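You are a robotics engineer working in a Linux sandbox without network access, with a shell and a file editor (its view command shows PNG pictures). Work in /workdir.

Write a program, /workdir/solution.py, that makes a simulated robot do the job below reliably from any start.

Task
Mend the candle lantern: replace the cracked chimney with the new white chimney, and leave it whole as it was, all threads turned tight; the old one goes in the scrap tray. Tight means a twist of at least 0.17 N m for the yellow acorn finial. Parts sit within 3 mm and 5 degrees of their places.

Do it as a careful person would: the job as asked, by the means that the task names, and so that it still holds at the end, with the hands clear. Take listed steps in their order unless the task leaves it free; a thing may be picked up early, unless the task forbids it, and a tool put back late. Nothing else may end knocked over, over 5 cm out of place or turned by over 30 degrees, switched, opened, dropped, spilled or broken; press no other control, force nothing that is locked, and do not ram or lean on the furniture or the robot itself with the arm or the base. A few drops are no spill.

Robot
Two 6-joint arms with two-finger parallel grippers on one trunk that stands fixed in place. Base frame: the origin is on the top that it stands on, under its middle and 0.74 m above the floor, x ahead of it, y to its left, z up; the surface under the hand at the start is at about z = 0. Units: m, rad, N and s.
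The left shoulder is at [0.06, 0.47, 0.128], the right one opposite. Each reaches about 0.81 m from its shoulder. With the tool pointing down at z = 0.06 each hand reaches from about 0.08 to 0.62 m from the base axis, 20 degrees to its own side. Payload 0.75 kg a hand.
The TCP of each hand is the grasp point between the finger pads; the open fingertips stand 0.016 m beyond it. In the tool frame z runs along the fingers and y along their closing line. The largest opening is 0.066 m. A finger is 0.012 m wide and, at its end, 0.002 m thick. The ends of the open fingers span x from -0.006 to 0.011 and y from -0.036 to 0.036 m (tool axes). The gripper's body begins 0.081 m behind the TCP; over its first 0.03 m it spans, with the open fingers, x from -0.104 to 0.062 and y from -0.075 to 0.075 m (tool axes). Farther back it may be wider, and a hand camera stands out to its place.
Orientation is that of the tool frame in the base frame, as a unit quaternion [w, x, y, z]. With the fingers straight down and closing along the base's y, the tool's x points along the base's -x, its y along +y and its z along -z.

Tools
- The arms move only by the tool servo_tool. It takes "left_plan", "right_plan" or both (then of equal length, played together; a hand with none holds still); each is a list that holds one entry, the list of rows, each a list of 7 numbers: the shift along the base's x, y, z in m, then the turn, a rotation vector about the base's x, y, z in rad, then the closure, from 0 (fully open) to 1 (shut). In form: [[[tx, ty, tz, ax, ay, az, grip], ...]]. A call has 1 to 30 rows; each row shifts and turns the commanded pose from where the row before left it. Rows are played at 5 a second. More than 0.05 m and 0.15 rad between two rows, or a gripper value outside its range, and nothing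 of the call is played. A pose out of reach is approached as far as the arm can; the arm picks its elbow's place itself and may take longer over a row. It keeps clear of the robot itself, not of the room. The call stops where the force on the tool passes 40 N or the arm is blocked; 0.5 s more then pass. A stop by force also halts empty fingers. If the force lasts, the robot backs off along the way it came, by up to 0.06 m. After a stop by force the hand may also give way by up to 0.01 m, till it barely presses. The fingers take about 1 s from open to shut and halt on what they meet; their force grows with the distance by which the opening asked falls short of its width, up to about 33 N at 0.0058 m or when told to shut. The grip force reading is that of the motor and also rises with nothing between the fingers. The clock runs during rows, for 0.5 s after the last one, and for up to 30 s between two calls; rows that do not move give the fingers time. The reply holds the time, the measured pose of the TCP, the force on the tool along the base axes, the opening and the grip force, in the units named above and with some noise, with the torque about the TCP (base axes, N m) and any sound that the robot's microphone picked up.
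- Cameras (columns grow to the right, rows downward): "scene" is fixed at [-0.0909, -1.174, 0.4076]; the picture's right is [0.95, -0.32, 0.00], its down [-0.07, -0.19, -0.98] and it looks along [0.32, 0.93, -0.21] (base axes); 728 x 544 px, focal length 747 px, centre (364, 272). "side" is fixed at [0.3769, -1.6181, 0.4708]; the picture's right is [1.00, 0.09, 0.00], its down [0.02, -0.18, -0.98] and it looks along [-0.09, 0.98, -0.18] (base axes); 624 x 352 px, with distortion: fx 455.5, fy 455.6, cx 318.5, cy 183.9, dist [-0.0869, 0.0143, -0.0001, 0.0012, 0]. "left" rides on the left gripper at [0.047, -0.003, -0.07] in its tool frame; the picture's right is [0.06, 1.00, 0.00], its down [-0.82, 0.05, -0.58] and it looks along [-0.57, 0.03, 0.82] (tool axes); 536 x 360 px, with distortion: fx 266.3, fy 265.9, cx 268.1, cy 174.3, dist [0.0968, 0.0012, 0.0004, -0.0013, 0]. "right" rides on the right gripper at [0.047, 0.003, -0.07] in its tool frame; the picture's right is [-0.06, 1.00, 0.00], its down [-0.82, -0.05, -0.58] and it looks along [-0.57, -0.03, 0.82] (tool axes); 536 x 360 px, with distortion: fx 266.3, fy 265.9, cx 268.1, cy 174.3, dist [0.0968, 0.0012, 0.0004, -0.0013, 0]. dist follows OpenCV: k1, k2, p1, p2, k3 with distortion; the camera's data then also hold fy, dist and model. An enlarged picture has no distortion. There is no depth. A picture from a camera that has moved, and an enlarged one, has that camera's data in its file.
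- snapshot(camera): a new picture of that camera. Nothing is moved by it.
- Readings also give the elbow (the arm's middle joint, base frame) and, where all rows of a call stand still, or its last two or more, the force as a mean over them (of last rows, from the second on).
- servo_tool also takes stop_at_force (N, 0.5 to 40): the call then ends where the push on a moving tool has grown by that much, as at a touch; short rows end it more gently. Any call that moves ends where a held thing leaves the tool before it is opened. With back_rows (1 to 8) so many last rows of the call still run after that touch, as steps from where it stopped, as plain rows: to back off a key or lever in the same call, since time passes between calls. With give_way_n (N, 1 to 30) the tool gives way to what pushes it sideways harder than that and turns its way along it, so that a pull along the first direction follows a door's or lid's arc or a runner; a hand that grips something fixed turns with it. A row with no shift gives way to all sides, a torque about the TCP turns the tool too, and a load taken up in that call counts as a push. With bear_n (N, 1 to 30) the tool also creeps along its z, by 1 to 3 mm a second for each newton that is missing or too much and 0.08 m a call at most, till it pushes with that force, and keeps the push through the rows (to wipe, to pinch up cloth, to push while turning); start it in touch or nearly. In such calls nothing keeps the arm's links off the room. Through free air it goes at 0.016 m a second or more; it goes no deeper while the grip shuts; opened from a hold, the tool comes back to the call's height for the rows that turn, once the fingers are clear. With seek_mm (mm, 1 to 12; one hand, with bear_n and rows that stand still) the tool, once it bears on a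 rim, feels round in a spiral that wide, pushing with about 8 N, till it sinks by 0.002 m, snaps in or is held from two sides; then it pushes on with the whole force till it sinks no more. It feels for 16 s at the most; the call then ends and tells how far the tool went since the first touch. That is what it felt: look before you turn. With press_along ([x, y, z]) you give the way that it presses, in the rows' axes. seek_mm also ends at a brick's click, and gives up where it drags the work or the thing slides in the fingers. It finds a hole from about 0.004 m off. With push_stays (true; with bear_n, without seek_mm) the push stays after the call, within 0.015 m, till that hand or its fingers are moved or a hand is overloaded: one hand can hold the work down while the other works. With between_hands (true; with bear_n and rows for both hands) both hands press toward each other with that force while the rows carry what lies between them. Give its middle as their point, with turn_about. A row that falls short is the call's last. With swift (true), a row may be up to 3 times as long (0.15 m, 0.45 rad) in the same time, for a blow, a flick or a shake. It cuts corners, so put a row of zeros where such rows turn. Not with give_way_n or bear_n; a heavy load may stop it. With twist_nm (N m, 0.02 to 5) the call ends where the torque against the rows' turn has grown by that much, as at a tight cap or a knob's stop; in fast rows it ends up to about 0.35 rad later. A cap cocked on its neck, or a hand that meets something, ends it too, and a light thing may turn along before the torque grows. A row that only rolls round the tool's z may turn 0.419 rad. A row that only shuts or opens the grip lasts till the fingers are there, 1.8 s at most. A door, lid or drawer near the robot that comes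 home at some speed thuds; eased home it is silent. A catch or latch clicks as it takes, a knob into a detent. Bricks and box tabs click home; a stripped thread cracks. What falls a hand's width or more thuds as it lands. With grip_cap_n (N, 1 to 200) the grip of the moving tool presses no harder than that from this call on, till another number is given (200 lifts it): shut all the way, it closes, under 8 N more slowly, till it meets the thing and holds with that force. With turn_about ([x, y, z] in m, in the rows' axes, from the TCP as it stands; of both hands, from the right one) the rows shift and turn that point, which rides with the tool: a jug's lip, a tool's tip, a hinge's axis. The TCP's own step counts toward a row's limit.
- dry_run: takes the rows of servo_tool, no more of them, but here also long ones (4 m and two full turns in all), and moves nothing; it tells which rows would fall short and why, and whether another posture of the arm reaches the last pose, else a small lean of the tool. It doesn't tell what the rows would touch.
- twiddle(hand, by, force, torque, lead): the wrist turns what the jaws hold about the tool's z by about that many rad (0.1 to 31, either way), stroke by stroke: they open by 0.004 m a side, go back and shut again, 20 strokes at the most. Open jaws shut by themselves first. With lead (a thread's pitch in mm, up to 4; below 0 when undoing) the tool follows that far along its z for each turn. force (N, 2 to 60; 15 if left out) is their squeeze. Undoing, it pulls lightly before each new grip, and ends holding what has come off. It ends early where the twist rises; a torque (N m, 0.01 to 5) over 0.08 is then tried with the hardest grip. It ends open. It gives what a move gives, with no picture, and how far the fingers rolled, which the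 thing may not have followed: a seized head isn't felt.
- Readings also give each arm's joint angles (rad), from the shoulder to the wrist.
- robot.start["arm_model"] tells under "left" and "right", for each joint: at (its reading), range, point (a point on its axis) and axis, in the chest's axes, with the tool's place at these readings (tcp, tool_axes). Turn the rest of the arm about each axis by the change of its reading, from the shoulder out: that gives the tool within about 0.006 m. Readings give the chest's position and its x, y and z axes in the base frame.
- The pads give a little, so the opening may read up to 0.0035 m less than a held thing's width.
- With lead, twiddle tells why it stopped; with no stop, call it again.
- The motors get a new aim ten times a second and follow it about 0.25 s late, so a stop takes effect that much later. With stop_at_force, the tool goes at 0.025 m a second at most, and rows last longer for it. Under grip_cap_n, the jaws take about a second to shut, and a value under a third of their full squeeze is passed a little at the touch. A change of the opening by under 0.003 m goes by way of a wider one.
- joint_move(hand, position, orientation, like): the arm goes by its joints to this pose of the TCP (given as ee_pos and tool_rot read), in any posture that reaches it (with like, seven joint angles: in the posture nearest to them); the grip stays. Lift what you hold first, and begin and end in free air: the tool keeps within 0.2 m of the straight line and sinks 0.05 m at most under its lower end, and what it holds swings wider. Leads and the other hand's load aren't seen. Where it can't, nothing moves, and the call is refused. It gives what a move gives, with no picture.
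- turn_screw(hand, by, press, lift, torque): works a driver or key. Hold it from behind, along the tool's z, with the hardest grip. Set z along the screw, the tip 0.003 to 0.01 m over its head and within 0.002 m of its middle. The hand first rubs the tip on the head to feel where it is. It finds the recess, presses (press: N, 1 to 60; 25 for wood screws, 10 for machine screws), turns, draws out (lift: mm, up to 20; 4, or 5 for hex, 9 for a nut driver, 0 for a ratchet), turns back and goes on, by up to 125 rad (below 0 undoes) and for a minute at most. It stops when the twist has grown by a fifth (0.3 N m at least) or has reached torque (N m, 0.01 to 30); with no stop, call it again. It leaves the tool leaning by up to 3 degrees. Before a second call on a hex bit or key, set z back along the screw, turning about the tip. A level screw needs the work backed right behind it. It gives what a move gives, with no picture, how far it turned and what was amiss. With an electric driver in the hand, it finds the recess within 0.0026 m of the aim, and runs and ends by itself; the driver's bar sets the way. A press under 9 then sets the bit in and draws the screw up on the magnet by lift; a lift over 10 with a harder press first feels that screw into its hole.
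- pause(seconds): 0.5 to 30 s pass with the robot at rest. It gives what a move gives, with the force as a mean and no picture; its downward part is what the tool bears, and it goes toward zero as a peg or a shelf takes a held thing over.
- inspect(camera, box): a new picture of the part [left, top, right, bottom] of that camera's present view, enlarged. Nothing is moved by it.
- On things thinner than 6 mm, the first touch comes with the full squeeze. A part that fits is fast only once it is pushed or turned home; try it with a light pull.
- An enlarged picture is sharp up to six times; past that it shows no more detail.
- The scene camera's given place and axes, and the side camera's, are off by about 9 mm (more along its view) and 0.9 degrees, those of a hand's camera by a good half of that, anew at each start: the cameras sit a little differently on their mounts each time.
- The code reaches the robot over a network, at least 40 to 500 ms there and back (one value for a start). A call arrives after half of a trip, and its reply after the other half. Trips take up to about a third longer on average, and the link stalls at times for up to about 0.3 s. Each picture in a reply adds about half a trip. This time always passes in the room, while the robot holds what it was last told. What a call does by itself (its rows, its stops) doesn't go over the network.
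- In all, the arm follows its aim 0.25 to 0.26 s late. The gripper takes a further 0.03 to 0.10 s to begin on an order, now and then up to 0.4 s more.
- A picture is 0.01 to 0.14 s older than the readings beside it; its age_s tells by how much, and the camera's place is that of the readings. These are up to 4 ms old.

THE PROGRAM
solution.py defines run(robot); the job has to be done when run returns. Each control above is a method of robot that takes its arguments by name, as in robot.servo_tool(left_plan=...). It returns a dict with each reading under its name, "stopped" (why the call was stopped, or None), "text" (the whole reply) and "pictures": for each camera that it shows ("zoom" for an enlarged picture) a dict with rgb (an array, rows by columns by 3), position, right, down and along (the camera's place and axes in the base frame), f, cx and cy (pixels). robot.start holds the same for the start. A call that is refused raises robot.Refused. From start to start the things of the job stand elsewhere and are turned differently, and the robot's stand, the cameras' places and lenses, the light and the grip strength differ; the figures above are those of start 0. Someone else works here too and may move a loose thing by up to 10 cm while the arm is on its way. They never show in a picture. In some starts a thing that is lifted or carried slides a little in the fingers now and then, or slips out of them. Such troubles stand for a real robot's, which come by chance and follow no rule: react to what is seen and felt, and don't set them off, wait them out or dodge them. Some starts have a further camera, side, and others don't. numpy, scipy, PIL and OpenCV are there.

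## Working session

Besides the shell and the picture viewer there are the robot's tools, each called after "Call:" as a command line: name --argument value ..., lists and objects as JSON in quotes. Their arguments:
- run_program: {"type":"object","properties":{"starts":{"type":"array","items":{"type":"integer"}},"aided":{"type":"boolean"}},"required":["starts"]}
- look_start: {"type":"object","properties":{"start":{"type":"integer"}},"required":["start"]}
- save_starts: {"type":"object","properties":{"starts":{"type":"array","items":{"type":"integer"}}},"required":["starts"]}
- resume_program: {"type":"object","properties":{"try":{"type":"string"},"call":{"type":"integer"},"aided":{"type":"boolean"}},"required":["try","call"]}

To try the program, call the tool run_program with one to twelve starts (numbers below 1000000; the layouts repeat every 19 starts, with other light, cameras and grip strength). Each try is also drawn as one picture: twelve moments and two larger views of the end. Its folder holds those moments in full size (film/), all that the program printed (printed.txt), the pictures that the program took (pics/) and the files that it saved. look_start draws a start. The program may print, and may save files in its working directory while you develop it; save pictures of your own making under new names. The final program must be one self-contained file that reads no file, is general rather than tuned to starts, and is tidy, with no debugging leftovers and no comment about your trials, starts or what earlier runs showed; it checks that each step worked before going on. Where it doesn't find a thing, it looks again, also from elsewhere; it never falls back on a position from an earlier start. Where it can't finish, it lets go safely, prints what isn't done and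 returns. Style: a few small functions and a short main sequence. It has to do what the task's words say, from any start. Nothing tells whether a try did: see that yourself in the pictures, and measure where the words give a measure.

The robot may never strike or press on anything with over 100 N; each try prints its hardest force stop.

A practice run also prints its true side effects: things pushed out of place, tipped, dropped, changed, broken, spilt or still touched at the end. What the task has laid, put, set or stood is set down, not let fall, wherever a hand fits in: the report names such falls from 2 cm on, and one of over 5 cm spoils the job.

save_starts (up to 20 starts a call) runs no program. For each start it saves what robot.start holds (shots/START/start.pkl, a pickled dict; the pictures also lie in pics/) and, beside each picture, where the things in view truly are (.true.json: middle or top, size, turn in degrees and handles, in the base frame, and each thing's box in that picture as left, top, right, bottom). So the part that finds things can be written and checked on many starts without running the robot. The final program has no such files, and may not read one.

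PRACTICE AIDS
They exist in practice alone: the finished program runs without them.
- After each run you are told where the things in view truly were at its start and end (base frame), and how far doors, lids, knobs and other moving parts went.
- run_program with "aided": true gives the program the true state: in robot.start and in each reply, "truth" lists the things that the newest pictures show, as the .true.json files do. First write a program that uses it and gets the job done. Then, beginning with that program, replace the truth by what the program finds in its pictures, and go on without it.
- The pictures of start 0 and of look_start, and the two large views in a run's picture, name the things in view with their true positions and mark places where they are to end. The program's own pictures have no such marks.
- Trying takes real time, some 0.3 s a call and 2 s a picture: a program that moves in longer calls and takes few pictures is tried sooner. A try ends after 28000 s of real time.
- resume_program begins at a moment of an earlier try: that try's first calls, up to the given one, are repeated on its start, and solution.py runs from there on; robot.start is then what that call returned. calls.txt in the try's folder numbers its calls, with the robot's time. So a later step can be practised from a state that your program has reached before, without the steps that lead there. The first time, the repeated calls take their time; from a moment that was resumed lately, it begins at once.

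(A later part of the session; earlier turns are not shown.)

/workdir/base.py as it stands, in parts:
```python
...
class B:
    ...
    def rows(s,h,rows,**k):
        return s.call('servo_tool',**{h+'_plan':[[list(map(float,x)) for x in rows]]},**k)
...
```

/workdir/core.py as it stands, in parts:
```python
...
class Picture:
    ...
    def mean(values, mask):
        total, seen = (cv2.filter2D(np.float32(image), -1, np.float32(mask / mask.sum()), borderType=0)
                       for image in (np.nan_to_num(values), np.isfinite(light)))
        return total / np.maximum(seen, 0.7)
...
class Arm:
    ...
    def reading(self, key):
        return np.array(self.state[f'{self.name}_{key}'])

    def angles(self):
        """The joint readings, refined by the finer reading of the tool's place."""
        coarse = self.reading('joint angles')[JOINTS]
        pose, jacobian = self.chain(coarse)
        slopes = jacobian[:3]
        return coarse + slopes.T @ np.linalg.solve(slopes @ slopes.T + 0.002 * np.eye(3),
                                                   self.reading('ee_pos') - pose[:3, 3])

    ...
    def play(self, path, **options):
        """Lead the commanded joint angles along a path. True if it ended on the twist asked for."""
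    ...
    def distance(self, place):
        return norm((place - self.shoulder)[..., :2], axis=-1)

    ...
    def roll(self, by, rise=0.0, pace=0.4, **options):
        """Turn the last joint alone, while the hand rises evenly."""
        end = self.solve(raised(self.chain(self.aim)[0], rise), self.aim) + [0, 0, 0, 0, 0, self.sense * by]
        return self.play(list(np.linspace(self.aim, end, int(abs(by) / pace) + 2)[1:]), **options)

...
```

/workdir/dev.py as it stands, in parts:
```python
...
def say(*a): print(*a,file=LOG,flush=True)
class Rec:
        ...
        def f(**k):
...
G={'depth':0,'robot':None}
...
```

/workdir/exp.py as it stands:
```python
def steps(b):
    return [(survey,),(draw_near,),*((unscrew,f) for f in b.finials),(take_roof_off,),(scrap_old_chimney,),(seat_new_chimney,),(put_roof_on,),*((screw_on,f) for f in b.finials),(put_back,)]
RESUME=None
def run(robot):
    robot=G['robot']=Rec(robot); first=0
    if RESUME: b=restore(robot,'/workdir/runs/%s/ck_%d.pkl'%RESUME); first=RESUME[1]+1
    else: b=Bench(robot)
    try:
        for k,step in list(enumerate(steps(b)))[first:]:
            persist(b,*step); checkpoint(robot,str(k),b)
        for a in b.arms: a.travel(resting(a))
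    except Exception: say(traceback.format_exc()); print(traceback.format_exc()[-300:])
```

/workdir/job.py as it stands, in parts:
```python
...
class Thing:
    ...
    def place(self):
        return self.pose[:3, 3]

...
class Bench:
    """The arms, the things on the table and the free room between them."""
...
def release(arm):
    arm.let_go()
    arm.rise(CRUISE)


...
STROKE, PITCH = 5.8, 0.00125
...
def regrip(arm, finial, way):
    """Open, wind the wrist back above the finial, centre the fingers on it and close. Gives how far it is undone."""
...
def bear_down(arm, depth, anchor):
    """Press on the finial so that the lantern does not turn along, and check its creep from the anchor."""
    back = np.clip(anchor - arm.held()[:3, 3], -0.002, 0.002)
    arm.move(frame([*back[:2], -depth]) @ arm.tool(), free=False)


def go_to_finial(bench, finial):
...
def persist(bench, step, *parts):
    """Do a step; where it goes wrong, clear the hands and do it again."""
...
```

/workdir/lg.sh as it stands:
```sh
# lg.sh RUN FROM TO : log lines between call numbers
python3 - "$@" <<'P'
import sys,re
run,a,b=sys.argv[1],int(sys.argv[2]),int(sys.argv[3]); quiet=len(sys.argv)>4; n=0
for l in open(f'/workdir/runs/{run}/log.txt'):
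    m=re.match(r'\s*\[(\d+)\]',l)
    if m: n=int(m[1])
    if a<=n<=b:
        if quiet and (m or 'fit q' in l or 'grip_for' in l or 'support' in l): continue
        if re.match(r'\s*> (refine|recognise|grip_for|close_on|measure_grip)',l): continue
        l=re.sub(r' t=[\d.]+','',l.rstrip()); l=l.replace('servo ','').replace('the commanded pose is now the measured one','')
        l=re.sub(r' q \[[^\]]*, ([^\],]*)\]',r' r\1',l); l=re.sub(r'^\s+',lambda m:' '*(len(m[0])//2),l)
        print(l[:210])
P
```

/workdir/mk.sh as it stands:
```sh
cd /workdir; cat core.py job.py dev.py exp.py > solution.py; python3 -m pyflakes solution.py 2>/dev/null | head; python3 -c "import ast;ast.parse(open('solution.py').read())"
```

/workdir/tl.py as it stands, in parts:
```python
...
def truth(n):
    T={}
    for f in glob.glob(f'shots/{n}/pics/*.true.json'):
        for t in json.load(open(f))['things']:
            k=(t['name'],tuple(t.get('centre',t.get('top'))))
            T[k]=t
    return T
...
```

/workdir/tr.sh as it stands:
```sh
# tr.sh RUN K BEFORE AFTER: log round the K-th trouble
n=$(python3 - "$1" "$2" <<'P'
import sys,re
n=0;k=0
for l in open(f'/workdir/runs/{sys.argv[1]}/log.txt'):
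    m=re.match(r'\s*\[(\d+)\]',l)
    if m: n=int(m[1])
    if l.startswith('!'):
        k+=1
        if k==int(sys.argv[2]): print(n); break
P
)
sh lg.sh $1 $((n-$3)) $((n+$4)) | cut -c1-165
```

```bash
cd /workdir && python3 - <<'P'
import re,glob
full=0
for d in sorted(glob.glob('runs/0*')):
    try: L=open(d+'/log.txt').read().split('\n')
    except: continue
    full+=any('put_roof_on' in l for l in L)
    for i,l in enumerate(L):
        if 'left the tool' in l and re.match(r'\s*\[',l):
            prev=[x for x in L[:i] if re.match(r'\s*\[\d+\]',x)][-3:]
            z=lambda s: re.search(r' p \[[^,]*, [^,]*, ([^\]]*)\]',s)[1]
            top=([x for x in L[:i] if re.match(r'> \w+',x)] or ['?'])[-1][:24]
            nxt=[x.strip()[:70] for x in L[i:i+12] if 'TROUBLE' in x][:1]
            print(d[5:],l.split()[0],top,[z(p) for p in prev],z(l),re.search(r'row \d+',l)[0],nxt)
print(full)
P
```

```text
007_start2 [37] ? ['0.1895', '0.1887', '0.1887'] 0.1898 row 8 []
015_start14 [175] > unscrew  finial t=268. ['0.1964', '0.1973', '0.2056'] 0.2269 row 4 ['! set_down TROUBLE the finial slipped from the right hand']
024_start3 [299] > clear_hands  t=574.8 n ['0.2338', '0.2601', '0.2703'] 0.2718 row 1 ['! set_down TROUBLE the roof slipped from the right hand']
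024_start4 [721] > put_back  t=1249.8 n=7 ['0.224', '0.2241', '0.2244'] 0.2245 row 1 ['! approach TROUBLE the right arm was stopped: stopped in row 1 (right ']
024_start4 [735] > put_back  t=1273.3 n=7 ['0.2222', '0.2223', '0.2235'] 0.2247 row 3 ['! approach TROUBLE the right arm was stopped: stopped in row 3 (right ']
036_start51 [634] > first_turn  right fini ['0.198', '0.2103', '0.2165'] 0.2164 row 11 []
037_start68 [413] > scrap_old_chimney  t=8 ['0.1369', '0.1367', '0.1588'] 0.2103 row 8 ['! pick TROUBLE the cracked chimney slipped from the right hand']
33
```

```bash
cd /workdir && grep -h -o -i "crack[a-z]* \(sound\|heard\)\|a crack.*\|thud.*\|click.*" runs/03[57]*/log.txt | sort | uniq -c | head; cat > exp_tight.py <<'P'
def breakaway(b,finial):
    arm=go_to_finial(b,finial); anchor=finial.place; regrip(arm,finial,-1); bear_down(arm,0.010,anchor)
    T=[]
    for k in range(16):
        arm.roll(-0.025); arm.play([arm.aim]*2); T.append(float(arm.reading('wrist_torque')[2]))
    regrip(arm,finial,-1); bear_down(arm,0.002,anchor); arm.roll(-STROKE,PITCH); release(arm)
    print(arm.name[0],'%.2f'%arm.distance(finial.place),'peak %.2f'%max(np.abs(T)),'free %.2f'%abs(np.mean(T[-3:])),end=' | ')
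    say('BREAK',T)
def run(robot):
    robot=G['robot']=Rec(robot); b=Bench(robot)
    try:
        persist(b,survey); persist(b,draw_near)
        for finial in b.finials:
            breakaway(b,finial); persist(b,screw_on,finial); breakaway(b,finial); print()
    except Exception: say(traceback.format_exc()); print(traceback.format_exc()[-300:])
P
cp exp_tight.py exp.py; sh mk.sh
```

```text
(no output)
```

Call:
run_program --starts '[62,63,64,65]' --aided true

```text
start 62: the program ran to its end; ended at 941 s after 628 calls; force stops 0; side effects: none; picture: runs/038_start62/film.png
truly, at the start (base frame, m): black candle lantern middle [0.189, 0.057, 0.084], turned -96.0 degrees; white chimney middle [0.365, 0.063, 0.062], turned -2.0 degrees; round lantern roof middle [0.189, 0.057, 0.189], turned -96.0 degrees; yellow acorn finial middle [0.25, 0.051, 0.175], turned -96.0 degrees; yellow acorn finial middle [0.163, 0.114, 0.175], turned -96.0 degrees; yellow acorn finial middle [0.152, 0.007, 0.175], turned -96.0 degrees; cracked chimney middle [0.189, 0.057, 0.086], turned -96.0 degrees; scrap tray top [0.279, -0.189, 0.004], turned -19.0 degrees; wooden crow middle [0.3, 0.224, 0.041], turned -90.0 degrees; black sheep head middle [0.21, 0.242, 0.041], turned -90.0 degrees; scrap tray middle [0.279, -0.189, 0.015], turned -19.0 degrees; red drilled plinth middle [0.285, 0.4, 0.02], turned -90.0 degrees; leaflet middle [0.563, -0.01, 0.133], turned -86.0 degrees; finished sample sheep middle [0.515, 0.42, 0.097], turned -102.0 degrees
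truly, at the end (base frame, m): black candle lantern middle [0.184, 0.059, 0.084], turned -97.0 degrees; white chimney middle [0.365, 0.063, 0.062], turned -2.0 degrees; round lantern roof middle [0.184, 0.059, 0.189], turned -97.0 degrees; yellow acorn finial middle [0.245, 0.051, 0.177], turned -111.0 degrees; yellow acorn finial middle [0.16, 0.116, 0.177], turned -118.0 degrees; yellow acorn finial middle [0.146, 0.01, 0.177], turned -116.0 degrees; cracked chimney middle [0.184, 0.059, 0.086], turned -97.0 degrees; scrap tray top [0.279, -0.189, 0.004], turned -19.0 degrees; black sheep head middle [0.21, 0.242, 0.041], turned -90.0 degrees; wooden crow middle [0.3, 0.224, 0.041], turned -90.0 degrees; scrap tray middle [0.279, -0.189, 0.015], turned -19.0 degrees; leaflet middle [0.563, -0.01, 0.133], turned -86.0 degrees
l 0.46 peak 0.11 free 0.03 | l 0.46 peak 0.21 free 0.04 | 
l 0.37 peak 0.15 free 0.07 | l 0.37 peak 0.26 free 0.09 | 
l 0.47 peak 0.13 free 0.05 | screw_on: the finial does not get tight
l 0.47 peak 0.29 free 0.07 |

start 63: the program ran to its end; ended at 943 s after 571 calls; force stops 0; side effects: none; picture: runs/038_start63/film.png
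truly, at the start (base frame, m): black candle lantern middle [0.182, -0.002, 0.084], turned -114.0 degrees; white chimney middle [0.362, 0.114, 0.062], turned -107.0 degrees; round lantern roof middle [0.182, -0.002, 0.189], turned -114.0 degrees; yellow acorn finial middle [0.238, -0.027, 0.175], turned -114.0 degrees; yellow acorn finial middle [0.175, 0.06, 0.175], turned -114.0 degrees; yellow acorn finial middle [0.132, -0.038, 0.175], turned -114.0 degrees; cracked chimney middle [0.182, -0.002, 0.086], turned -114.0 degrees; scrap tray top [0.26, -0.249, 0.004], turned -144.0 degrees; finished sample sheep middle [0.515, 0.42, 0.097], turned -102.0 degrees; woolly sheep body middle [0.355, 0.595, 0.03], turned -90.0 degrees; black dowel leg middle [0.251, 0.564, 0.048], turned -90.0 degrees; red drilled plinth middle [0.285, 0.4, 0.02], turned -90.0 degrees; scrap tray middle [0.26, -0.249, 0.015], turned -144.0 degrees; leaflet middle [0.532, -0.072, 0.133], turned -89.0 degrees; black dowel leg middle [0.251, 0.616, 0.048], turned -90.0 degrees; black dowel leg middle [0.199, 0.564, 0.048], turned -90.0 degrees
truly, at the end (base frame, m): black candle lantern middle [0.182, -0.011, 0.084], turned -111.0 degrees; white chimney middle [0.362, 0.114, 0.062], turned -107.0 degrees; round lantern roof middle [0.182, -0.011, 0.189], turned -111.0 degrees; yellow acorn finial middle [0.24, -0.033, 0.177], turned -125.0 degrees; yellow acorn finial middle [0.172, 0.05, 0.177], turned -138.0 degrees; yellow acorn finial middle [0.134, -0.05, 0.177], turned -137.0 degrees; cracked chimney middle [0.181, -0.011, 0.086], turned -111.0 degrees; scrap tray top [0.26, -0.249, 0.004], turned -144.0 degrees; black dowel leg middle [0.251, 0.564, 0.048], turned -90.0 degrees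; black dowel leg middle [0.199, 0.564, 0.048], turned -90.0 degrees; red drilled plinth middle [0.285, 0.4, 0.02], turned -90.0 degrees; black dowel leg middle [0.251, 0.616, 0.048], turned -90.0 degrees; woolly sheep body middle [0.355, 0.595, 0.03], turned -90.0 degrees; black dowel leg middle [0.199, 0.616, 0.048], turned -90.0 degrees; finished sample sheep middle [0.515, 0.42, 0.097], turned -102.0 degrees; scrap tray middle [0.26, -0.249, 0.015], turned -144.0 degrees
r 0.48 peak 0.13 free 0.04 | r 0.47 peak 0.18 free 0.04 | 
l 0.44 peak 0.13 free 0.04 | l 0.43 peak 0.22 free 0.11 | 
r 0.43 peak 0.12 free 0.03 | r 0.43 peak 0.19 free 0.10 |

start 64: the program ran to its end; ended at 1007 s after 562 calls; force stops 0; side effects: none; picture: runs/038_start64/film.png
truly, at the start (base frame, m): black candle lantern middle [0.382, -0.128, 0.084], turned -108.0 degrees; white chimney middle [0.216, -0.233, 0.062], turned -7.0 degrees; round lantern roof middle [0.382, -0.128, 0.189], turned -108.0 degrees; yellow acorn finial middle [0.441, -0.147, 0.175], turned -108.0 degrees; yellow acorn finial middle [0.37, -0.067, 0.175], turned -108.0 degrees; yellow acorn finial middle [0.336, -0.169, 0.175], turned -108.0 degrees; cracked chimney middle [0.382, -0.128, 0.086], turned -108.0 degrees; scrap tray top [0.325, -0.39, 0.004], turned -90.0 degrees; black dowel leg middle [0.301, 0.464, 0.048], turned -90.0 degrees; woolly sheep body middle [0.405, 0.495, 0.03], turned -90.0 degrees; black dowel leg middle [0.301, 0.516, 0.048], turned -90.0 degrees; black dowel leg middle [0.249, 0.464, 0.048], turned -90.0 degrees; black dowel leg middle [0.249, 0.516, 0.048], turned -90.0 degrees; scrap tray middle [0.325, -0.39, 0.015], turned -90.0 degrees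; finished sample sheep middle [0.565, 0.32, 0.097], turned -102.0 degrees; red drilled plinth middle [0.335, 0.3, 0.02], turned -90.0 degrees
truly, at the end (base frame, m): black candle lantern middle [0.374, -0.134, 0.084], turned -108.0 degrees; white chimney middle [0.216, -0.233, 0.062], turned -7.0 degrees; round lantern roof middle [0.374, -0.134, 0.189], turned -108.0 degrees; yellow acorn finial middle [0.433, -0.153, 0.177], turned -124.0 degrees; yellow acorn finial middle [0.361, -0.073, 0.177], turned -133.0 degrees; yellow acorn finial middle [0.328, -0.175, 0.177], turned -140.0 degrees; cracked chimney middle [0.374, -0.134, 0.086], turned -108.0 degrees; scrap tray top [0.325, -0.39, 0.004], turned -90.0 degrees; black dowel leg middle [0.301, 0.464, 0.048], turned -90.0 degrees; black dowel leg middle [0.249, 0.464, 0.048], turned -90.0 degrees; black dowel leg middle [0.301, 0.516, 0.048], turned -90.0 degrees; black dowel leg middle [0.249, 0.516, 0.048], turned -90.0 degrees; woolly sheep body middle [0.405, 0.495, 0.03], turned -90.0 degrees; leaflet middle [0.618, -0.216, 0.133], turned -90.0 degrees; scrap tray middle [0.325, -0.39, 0.015], turned -90.0 degrees; red drilled plinth middle [0.335, 0.3, 0.02], turned -90.0 degrees
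r 0.51 peak 0.10 free 0.02 | r 0.50 peak 0.22 free 0.06 | 
r 0.51 peak 0.12 free 0.06 | r 0.51 peak 0.16 free 0.09 | 
r 0.41 peak 0.11 free 0.06 | r 0.40 peak 0.20 free 0.15 |

start 65: the program ran to its end; ended at 836 s after 563 calls; force stops 0; side effects: none; picture: runs/038_start65/film.png
truly, at the start (base frame, m): black candle lantern middle [0.287, 0.051, 0.084], turned -91.0 degrees; white chimney middle [0.244, -0.145, 0.062], turned 176.0 degrees; round lantern roof middle [0.287, 0.051, 0.189], turned -91.0 degrees; yellow acorn finial middle [0.349, 0.05, 0.175], turned -91.0 degrees; yellow acorn finial middle [0.256, 0.105, 0.175], turned -91.0 degrees; yellow acorn finial middle [0.255, -0.002, 0.175], turned -91.0 degrees; cracked chimney middle [0.287, 0.051, 0.086], turned -91.0 degrees; scrap tray top [0.275, -0.29, 0.004], turned -90.0 degrees; wooden crow middle [0.3, 0.224, 0.041], turned -90.0 degrees; black sheep head middle [0.21, 0.242, 0.041], turned -90.0 degrees; leaflet middle [0.546, -0.166, 0.133], turned -99.0 degrees; scrap tray middle [0.275, -0.29, 0.015], turned -90.0 degrees; red drilled plinth middle [0.285, 0.4, 0.02], turned -90.0 degrees
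truly, at the end (base frame, m): black candle lantern middle [0.282, 0.059, 0.084], turned -91.0 degrees; white chimney middle [0.244, -0.145, 0.062], turned 176.0 degrees; round lantern roof middle [0.282, 0.059, 0.189], turned -91.0 degrees; yellow acorn finial middle [0.344, 0.057, 0.177], turned -112.0 degrees; yellow acorn finial middle [0.252, 0.113, 0.177], turned -126.0 degrees; yellow acorn finial middle [0.25, 0.006, 0.177], turned -109.0 degrees; cracked chimney middle [0.282, 0.059, 0.086], turned -91.0 degrees; scrap tray top [0.275, -0.29, 0.004], turned -90.0 degrees; wooden crow middle [0.3, 0.224, 0.041], turned -90.0 degrees; black sheep head middle [0.21, 0.242, 0.041], turned -90.0 degrees; scrap tray middle [0.275, -0.29, 0.015], turned -90.0 degrees; leaflet middle [0.546, -0.166, 0.133], turned -99.0 degrees
l 0.51 peak 0.11 free 0.03 | l 0.51 peak 0.18 free 0.06 | 
l 0.41 peak 0.13 free 0.04 | l 0.41 peak 0.22 free 0.11 | 
l 0.51 peak 0.09 free 0.03 | l 0.51 peak 0.20 free 0.05 |
```

```bash
cd /workdir && for s in 62 63 64 65; do grep BREAK runs/038_start$s/log.txt | python3 -c "
import sys
for l in sys.stdin: print(' '.join('%3d'%round(100*x) for x in eval(l[6:])))
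"; echo; done; python3 - <<'P'
import re,glob
for d in sorted(glob.glob('runs/038*')):
    T={}
    for l in open(d+'/truth.txt'):
        n,t,r=l.split(' ',2); T[int(n)]=eval(r)
    L=open(d+'/log.txt').read()
    for m in re.finditer(r'> go_to_finial[^\n]*n=(\d+).*?> regrip[^\n]*n=(\d+).*?pic (\d+)',L,re.S):
        t=T[int(m[3])]; lan=[x for x in t if x[0] in('round lantern roof',)]
        if lan: print(d[5:],m[3],[((x[3]-lan[0][3]+180)%360-180,x[1][2]) for x in t if 'finial' in x[0]])
P
```

```text
-10  -7  -5  -7 -11  -4  -4  -4  -6  -3  -4  -5  -3  -2  -3  -3
-21 -19 -18 -13 -16 -12  -3 -13  -8 -10  -5  -4  -2  -7  -5  -1
 -9  -4  -5 -10   4  -4  -6  -8 -15  -5 -11  -8  -6  -4 -10  -7
-10 -20 -19 -26 -26 -21 -19 -20 -20 -15 -15  -8  -9 -10  -8  -8
-13 -12 -11  -8  -8  -3  -1  -5  -3  -8  -2  -6  -6  -4  -5  -7
-19 -25 -29 -22 -19 -19 -20 -16 -13 -11 -12  -5  -8 -13  -1  -8

-13  -6 -11 -10  -7  -3  -6  -3  -7  -5  -3  -1  -4  -3  -3  -5
-18 -15 -14 -14 -10 -13 -12  -8  -7  -7  -5  -3  -3  -7  -3  -1
 -9 -13  -8  -8  -9  -9  -7  -5  -5  -4  -9  -3  -2  -5  -6  -2
 -6  -5   2   2  -6  -7 -12 -15 -22 -20 -18 -18 -15 -12  -8 -12
-12 -10  -8  -7 -10  -8  -4  -4  -6  -1  -7  -5  -6  -2  -6  -2
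-10 -13  -6 -11  -2  -4  -7 -11 -14 -19 -17 -14  -9 -11 -10  -8

 -9  -8  -7 -10  -5  -3  -3  -3   1   0  -6  -4  -6  -1  -4   0
-21 -22 -19 -13 -16 -13 -13 -10 -10 -10  -6  -3  -4  -7  -5  -7
-12  -7 -11  -6  -8  -8  -4  -6  -3  -7   1  -3  -4 -11  -4  -4
-14 -15 -12  -7  -2  -8 -12 -14 -14 -15 -16 -12 -11  -9  -9  -9
 -8 -11  -5 -10  -3  -4  -8  -5  -6  -4   0  -6  -4  -5  -7  -5
-20 -16 -12 -12  -9  -9  -6  -3  -6   0  -4  -9 -11 -14 -17 -15

-11  -8 -11  -6  -6  -5  -7  -3  -5   0  -6  -5  -3  -1  -5  -3
-15 -15 -18 -13 -15  -8 -12 -11  -6  -7  -8  -7  -9  -7  -5  -7
-10 -12 -11 -13  -5  -5  -7  -3  -8  -6  -2  -6  -1  -3  -7  -3
 -9 -20 -22 -14 -15 -15 -15 -13 -10  -8  -6  -1  -1  -6 -11 -15
 -5  -8  -9  -8  -7  -9  -7  -8  -3  -6  -3  -5  -5  -3  -1  -6
-20 -19 -20 -14 -15 -13 -13  -8  -7  -9  -5 -10  -8  -5  -5  -4

038_start62 67 [(0.0, 0.175), (0.0, 0.175), (0.0, 0.175)]
038_start62 131 [(-6.0, 0.177), (0.0, 0.175), (0.0, 0.175)]
038_start62 178 [(-10.0, 0.175), (0.0, 0.175), (0.0, 0.175)]
038_start62 238 [(-13.0, 0.177), (0.0, 0.175), (0.0, 0.175)]
038_start62 298 [(-13.0, 0.177), (-15.0, 0.177), (0.0, 0.175)]
038_start62 355 [(-13.0, 0.177), (-11.0, 0.175), (1.0, 0.175)]
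038_start62 416 [(-13.0, 0.177), (-20.0, 0.177), (0.0, 0.175)]
038_start62 481 [(-14.0, 0.177), (-21.0, 0.177), (-13.0, 0.177)]
038_start62 543 [(-14.0, 0.177), (-20.0, 0.177), (-13.0, 0.175)]
038_start62 579 [(-13.0, 0.177), (-20.0, 0.177), (-13.0, 0.175)]
038_start63 67 [(0.0, 0.175), (0.0, 0.175), (0.0, 0.175)]
038_start63 129 [(-3.0, 0.177), (0.0, 0.175), (0.0, 0.175)]
038_start63 175 [(-8.0, 0.175), (0.0, 0.175), (0.0, 0.175)]
038_start63 239 [(-15.0, 0.177), (0.0, 0.175), (0.0, 0.175)]
038_start63 301 [(-14.0, 0.177), (-7.0, 0.177), (0.0, 0.175)]
038_start63 349 [(-15.0, 0.177), (-10.0, 0.175), (0.0, 0.175)]
038_start63 416 [(-15.0, 0.177), (-28.0, 0.177), (0.0, 0.175)]
038_start63 477 [(-15.0, 0.177), (-27.0, 0.177), (-9.0, 0.177)]
038_start63 522 [(-14.0, 0.177), (-27.0, 0.177), (-8.0, 0.175)]
038_start64 69 [(0.0, 0.175), (0.0, 0.175), (0.0, 0.175)]
038_start64 132 [(-7.0, 0.177), (0.0, 0.175), (0.0, 0.175)]
038_start64 178 [(-11.0, 0.175), (0.0, 0.175), (0.0, 0.175)]
038_start64 244 [(-16.0, 0.177), (1.0, 0.175), (1.0, 0.175)]
038_start64 307 [(-16.0, 0.177), (-1.0, 0.177), (0.0, 0.175)]
038_start64 353 [(-16.0, 0.177), (-10.0, 0.175), (0.0, 0.175)]
038_start64 413 [(-16.0, 0.177), (-25.0, 0.177), (0.0, 0.175)]
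038_start64 475 [(-16.0, 0.177), (-25.0, 0.177), (-3.0, 0.177)]
038_start64 514 [(-16.0, 0.177), (-25.0, 0.177), (-9.0, 0.175)]
038_start65 65 [(0.0, 0.175), (0.0, 0.175), (0.0, 0.175)]
038_start65 126 [(-3.0, 0.177), (1.0, 0.175), (1.0, 0.175)]
038_start65 172 [(-8.0, 0.175), (0.0, 0.175), (0.0, 0.175)]
038_start65 235 [(-21.0, 0.177), (0.0, 0.175), (0.0, 0.175)]
038_start65 298 [(-20.0, 0.177), (-6.0, 0.177), (0.0, 0.175)]
038_start65 338 [(-20.0, 0.177), (-8.0, 0.175), (1.0, 0.175)]
038_start65 401 [(-21.0, 0.177), (-35.0, 0.177), (0.0, 0.175)]
038_start65 468 [(-21.0, 0.177), (-35.0, 0.177), (-10.0, 0.177)]
038_start65 512 [(-20.0, 0.177), (-35.0, 0.177), (-11.0, 0.175)]
```

```bash
cd /workdir && sh tr.sh 038_start62 1 34 0 | grep -v "^ *>\|fit q\|settle" | cut -c1-135; grep -h "twist_nm': 0.23" runs/037*/log.txt | grep -c STOP;  grep -h "twist_nm': 0.23" runs/037*/log.txt | grep -vc STOP; grep -h "twist_nm': 0.23" runs/037*/log.txt | grep -o "row [0-9]*" | sort | uniq -c | sort -k3 -n | tr '\n' ' '
```

```text
    [492] l  p [0.1472, 0.0102, 0.19] r2.909 F [-0.5, -0.4, 3.4] Tz -0.04 w 0.0362 0.1
    [493] l  p [0.1475, 0.0093, 0.1886] r2.906 F [0.3, -1.2, 3.9] Tz 0.01 w 0.0362 0.0
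    [494] l  p [0.147, 0.009, 0.1885] r2.902 F [0.2, -0.5, 4.8] Tz -0.03 w 0.0236 32.7
 < regrip 0.0003
    [495] l  p [0.1471, 0.0089, 0.1885] r2.897 F [0.0, 1.1, 11.0] Tz 0.02 w 0.0236 33.1
    [496] l {'twist_nm': 0.1} p [0.1472, 0.0088, 0.1884] r2.552 F [0.1, 1.4, -1.6] Tz -0.15 w 0.0236 33.4 STOP stopped in row 4 (left h
    [497] joint l  p [0.1473, 0.0088, 0.1884] r2.553 F [0.8, -5.3, 3.2] Tz 0.04 w 0.0236 33.3
    [498] l  p [0.1473, 0.0088, 0.1884] r2.553 F [0.3, -4.2, 2.4] Tz 0.06 w 0.0236 32.4
    [499] l  p [0.1469, 0.0087, 0.1883] r2.552 F [0.4, -5.4, 3.2] Tz -0.05 w 0.0364 0.0
    [500] l  p [0.1465, 0.0096, 0.1982] r2.548 F [1.0, -4.0, 1.5] Tz 0.0 w 0.0364 0.0
    [501] l  p [0.1464, 0.0096, 0.1983] r2.901 F [-1.2, 2.0, -2.4] Tz -0.01 w 0.0364 0.0
   < refine  p[152.6  10.6 162. ] tilt[-0. -0.] yaw-83.3 TRUE [0.149, 0.009] z0.16 tilt0 yaw-98.0
    [503] l  p [0.1473, 0.0099, 0.1885] r2.909 F [1.0, -0.9, 2.6] Tz -0.04 w 0.0364 0.0
    [504] l  p [0.1474, 0.009, 0.1879] r2.904 F [-1.7, 9.0, -3.3] Tz 0.04 w 0.0364 0.1
    [505] l  p [0.1474, 0.0089, 0.1879] r2.904 F [-1.9, 8.6, -0.5] Tz 0.0 w 0.024 33.3
  < regrip 0.0002
    [506] l  p [0.1474, 0.0088, 0.1878] r2.904 F [-0.2, -0.3, 18.2] Tz 0.08 w 0.024 32.7
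    [507] l {'twist_nm': 0.23} p [0.1468, 0.0074, 0.1846] r2.436 F [-2.7, 8.1, 7.8] Tz 0.29 w 0.0236 33.3
    [508] l  p [0.1468, 0.0074, 0.1847] r2.433 F [-3.1, 9.3, -0.6] Tz 0.01 w 0.0236 33.0
    [509] l  p [0.1466, 0.0072, 0.1851] r2.433 F [-1.5, 5.9, -3.0] Tz 0.03 w 0.0365 0.0
    [510] l  p [0.1468, 0.0066, 0.1972] r2.433 F [-1.4, 8.3, -3.0] Tz -0.03 w 0.0365 0.1
    [511] l  p [0.1472, 0.0059, 0.1971] r2.904 F [0.5, 4.6, -0.9] Tz -0.02 w 0.0365 0.0
   < refine  p[153.   10.7 161.5] tilt[-0.  0.] yaw-110.3 TRUE [0.149, 0.008] z0.16 tilt0 yaw-103.0
    [513] l  p [0.1474, 0.0083, 0.1871] r2.909 F [1.0, -8.4, 2.7] Tz -0.06 w 0.0365 0.0
    [514] l  p [0.1477, 0.008, 0.187] r2.913 F [1.3, -9.0, 3.5] Tz 0.01 w 0.0235 32.8
  < regrip -0.0003
    [515] l  p [0.1477, 0.0082, 0.1867] r2.918 F [-0.7, -1.0, 19.4] Tz 0.09 w 0.0235 32.9
    [516] l {'twist_nm': 0.23} p [0.1443, 0.0035, 0.1833] r2.449 F [-1.9, -1.7, 13.7] Tz 0.33 w 0.0222 33.2
    [517] l  p [0.1442, 0.0035, 0.1834] r2.447 F [-1.1, 5.3, -0.2] Tz 0.03 w 0.0222 32.5
    [518] l  p [0.1444, 0.0035, 0.1834] r2.447 F [-1.1, 4.7, -2.0] Tz 0.01 w 0.0362 0.1
    [519] l  p [0.1443, 0.0035, 0.1958] r2.447 F [-1.6, 7.0, -2.3] Tz 0.03 w 0.0362 0.0
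    [520] l  p [0.1452, 0.0034, 0.1964] r2.906 F [-3.0, 8.0, -3.2] Tz 0.0 w 0.0362 0.0
   < refine  p[152.7  10.5 161.7] tilt[-0.  0.] yaw-137.2 TRUE [0.149, 0.008] z0.16 tilt0 yaw-105.0
    [522] l  p [0.1473, 0.0083, 0.1882] r2.913 F [0.2, -1.7, 2.7] Tz -0.05 w 0.0362 0.0
    [523] l  p [0.1476, 0.0084, 0.1881] r2.911 F [-0.3, -2.3, 4.2] Tz -0.01 w 0.0235 32.8
  < regrip -0.0001
    [524] l  p [0.1474, 0.0066, 0.1853] r2.908 F [-1.6, 0.5, 21.3] Tz 0.07 w 0.0235 32.6
    [525] l {'twist_nm': 0.23} p [0.1441, 0.0037, 0.1822] r2.428 F [-3.4, 0.3, 11.6] Tz 0.15 w 0.0225 32.7
 ! tighten TROUBLE the finial does not get tight
! screw_on TROUBLE the finial does not get tight
30
2
      1 row 4       1 row 9       1 row 10       2 row 11       8 row 12       1 row 13       7 row 14       5 row 15       2 row 16       1 row 17       1 row 20 
```

```bash
cd /workdir && cat > exp_curve.py <<'P'
def rel(arm,finial):
    G['robot'].snapshot(camera=arm.name)
    T=[t for t in G['robot'].truth if 'centre' in t]; f=min((t for t in T if 'finial' in t['name']),key=lambda t:norm(np.array(t['centre'][:2])-finial.place[:2]))
    r=[t for t in T if 'lantern' in t['name']][0]
    return (f['yaw']-r['yaw']+180)%360-180,r['yaw']
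def series(arm,finial,step,count,tag,look=True):
    for k in range(count):
        arm.roll(step); rows=[]
        for _ in range(3): arm.play([arm.aim]*3); rows.append(float(arm.reading('wrist_torque')[2]))
        say('CURVE',tag,k,'%.3f %.3f %.3f %.1f %.4f'%(np.mean(rows),arm.aim[5],arm.angles()[5],arm.reading('contact_force')[2],arm.reading('grip_width')),*(rel(arm,finial) if look else (0,0)),rows)
def run(robot):
    robot=G['robot']=Rec(robot); b=Bench(robot)
    try:
        persist(b,survey); persist(b,draw_near)
        for finial in b.finials[1:]:
            arm=go_to_finial(b,finial); anchor=finial.place
            series(arm,finial,-0.04,3,'airoff',0); series(arm,finial,0.04,3,'airon',0)
            regrip(arm,finial,-1); bear_down(arm,0.008,anchor)
            series(arm,finial,-0.04,11,'off0')
            series(arm,finial,0.04,20,'on')
            series(arm,finial,-0.04,20,'off1')
            release(arm)
    except Exception: say(traceback.format_exc()); print(traceback.format_exc()[-300:])
P
cp exp_curve.py exp.py; sh mk.sh
```

```text
(no output)
```

Call:
run_program --starts '[62,63]' --aided true

```text
start 62: the program ran to its end; ended at 698 s after 654 calls; force stops 0; side effects: none; picture: runs/039_start62/film.png
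truly, at the start (base frame, m): black candle lantern middle [0.189, 0.057, 0.084], turned -96.0 degrees; white chimney middle [0.365, 0.063, 0.062], turned -2.0 degrees; round lantern roof middle [0.189, 0.057, 0.189], turned -96.0 degrees; yellow acorn finial middle [0.25, 0.051, 0.175], turned -96.0 degrees; yellow acorn finial middle [0.163, 0.114, 0.175], turned -96.0 degrees; yellow acorn finial middle [0.152, 0.007, 0.175], turned -96.0 degrees; cracked chimney middle [0.189, 0.057, 0.086], turned -96.0 degrees; scrap tray top [0.279, -0.189, 0.004], turned -19.0 degrees; wooden crow middle [0.3, 0.224, 0.041], turned -90.0 degrees; black sheep head middle [0.21, 0.242, 0.041], turned -90.0 degrees; scrap tray middle [0.279, -0.189, 0.015], turned -19.0 degrees; red drilled plinth middle [0.285, 0.4, 0.02], turned -90.0 degrees; leaflet middle [0.563, -0.01, 0.133], turned -86.0 degrees; finished sample sheep middle [0.515, 0.42, 0.097], turned -102.0 degrees
truly, at the end (base frame, m): black candle lantern middle [0.187, 0.056, 0.084], turned -96.0 degrees; white chimney middle [0.365, 0.063, 0.062], turned -2.0 degrees; round lantern roof middle [0.187, 0.056, 0.189], turned -96.0 degrees; yellow acorn finial middle [0.249, 0.05, 0.175], turned -96.0 degrees; yellow acorn finial middle [0.162, 0.113, 0.176], turned -71.0 degrees; yellow acorn finial middle [0.151, 0.006, 0.176], turned -60.0 degrees; cracked chimney middle [0.187, 0.056, 0.086], turned -96.0 degrees; scrap tray top [0.279, -0.189, 0.004], turned -19.0 degrees; black sheep head middle [0.21, 0.242, 0.041], turned -90.0 degrees; wooden crow middle [0.3, 0.224, 0.041], turned -90.0 degrees; scrap tray middle [0.279, -0.189, 0.015], turned -19.0 degrees; leaflet middle [0.563, -0.01, 0.133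], turned -86.0 degrees

start 63: the program ran to its end; ended at 844 s after 664 calls; force stops 0; side effects: none; picture: runs/039_start63/film.png
truly, at the start (base frame, m): black candle lantern middle [0.182, -0.002, 0.084], turned -114.0 degrees; white chimney middle [0.362, 0.114, 0.062], turned -107.0 degrees; round lantern roof middle [0.182, -0.002, 0.189], turned -114.0 degrees; yellow acorn finial middle [0.238, -0.027, 0.175], turned -114.0 degrees; yellow acorn finial middle [0.175, 0.06, 0.175], turned -114.0 degrees; yellow acorn finial middle [0.132, -0.038, 0.175], turned -114.0 degrees; cracked chimney middle [0.182, -0.002, 0.086], turned -114.0 degrees; scrap tray top [0.26, -0.249, 0.004], turned -144.0 degrees; finished sample sheep middle [0.515, 0.42, 0.097], turned -102.0 degrees; woolly sheep body middle [0.355, 0.595, 0.03], turned -90.0 degrees; black dowel leg middle [0.251, 0.564, 0.048], turned -90.0 degrees; red drilled plinth middle [0.285, 0.4, 0.02], turned -90.0 degrees; scrap tray middle [0.26, -0.249, 0.015], turned -144.0 degrees; leaflet middle [0.532, -0.072, 0.133], turned -89.0 degrees; black dowel leg middle [0.251, 0.616, 0.048], turned -90.0 degrees; black dowel leg middle [0.199, 0.564, 0.048], turned -90.0 degrees
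truly, at the end (base frame, m): black candle lantern middle [0.181, -0.005, 0.084], turned -112.0 degrees; white chimney middle [0.362, 0.114, 0.062], turned -107.0 degrees; round lantern roof middle [0.181, -0.005, 0.189], turned -112.0 degrees; yellow acorn finial middle [0.239, -0.028, 0.175], turned -111.0 degrees; yellow acorn finial middle [0.172, 0.056, 0.176], turned -66.0 degrees; yellow acorn finial middle [0.133, -0.044, 0.176], turned -65.0 degrees; cracked chimney middle [0.181, -0.005, 0.086], turned -112.0 degrees; scrap tray top [0.26, -0.249, 0.004], turned -144.0 degrees; black dowel leg middle [0.251, 0.564, 0.048], turned -90.0 degrees; black dowel leg middle [0.199, 0.564, 0.048], turned -90.0 degrees; red drilled plinth middle [0.285, 0.4, 0.02], turned -90.0 degrees; black dowel leg middle [0.251, 0.616, 0.048], turned -90.0 degrees; woolly sheep body middle [0.355, 0.595, 0.03], turned -90.0 degrees; black dowel leg middle [0.199, 0.616, 0.048], turned -90.0 degrees; finished sample sheep middle [0.515, 0.42, 0.097], turned -102.0 degrees; scrap tray middle [0.26, -0.249, 0.015], turned -144.0 degrees
```

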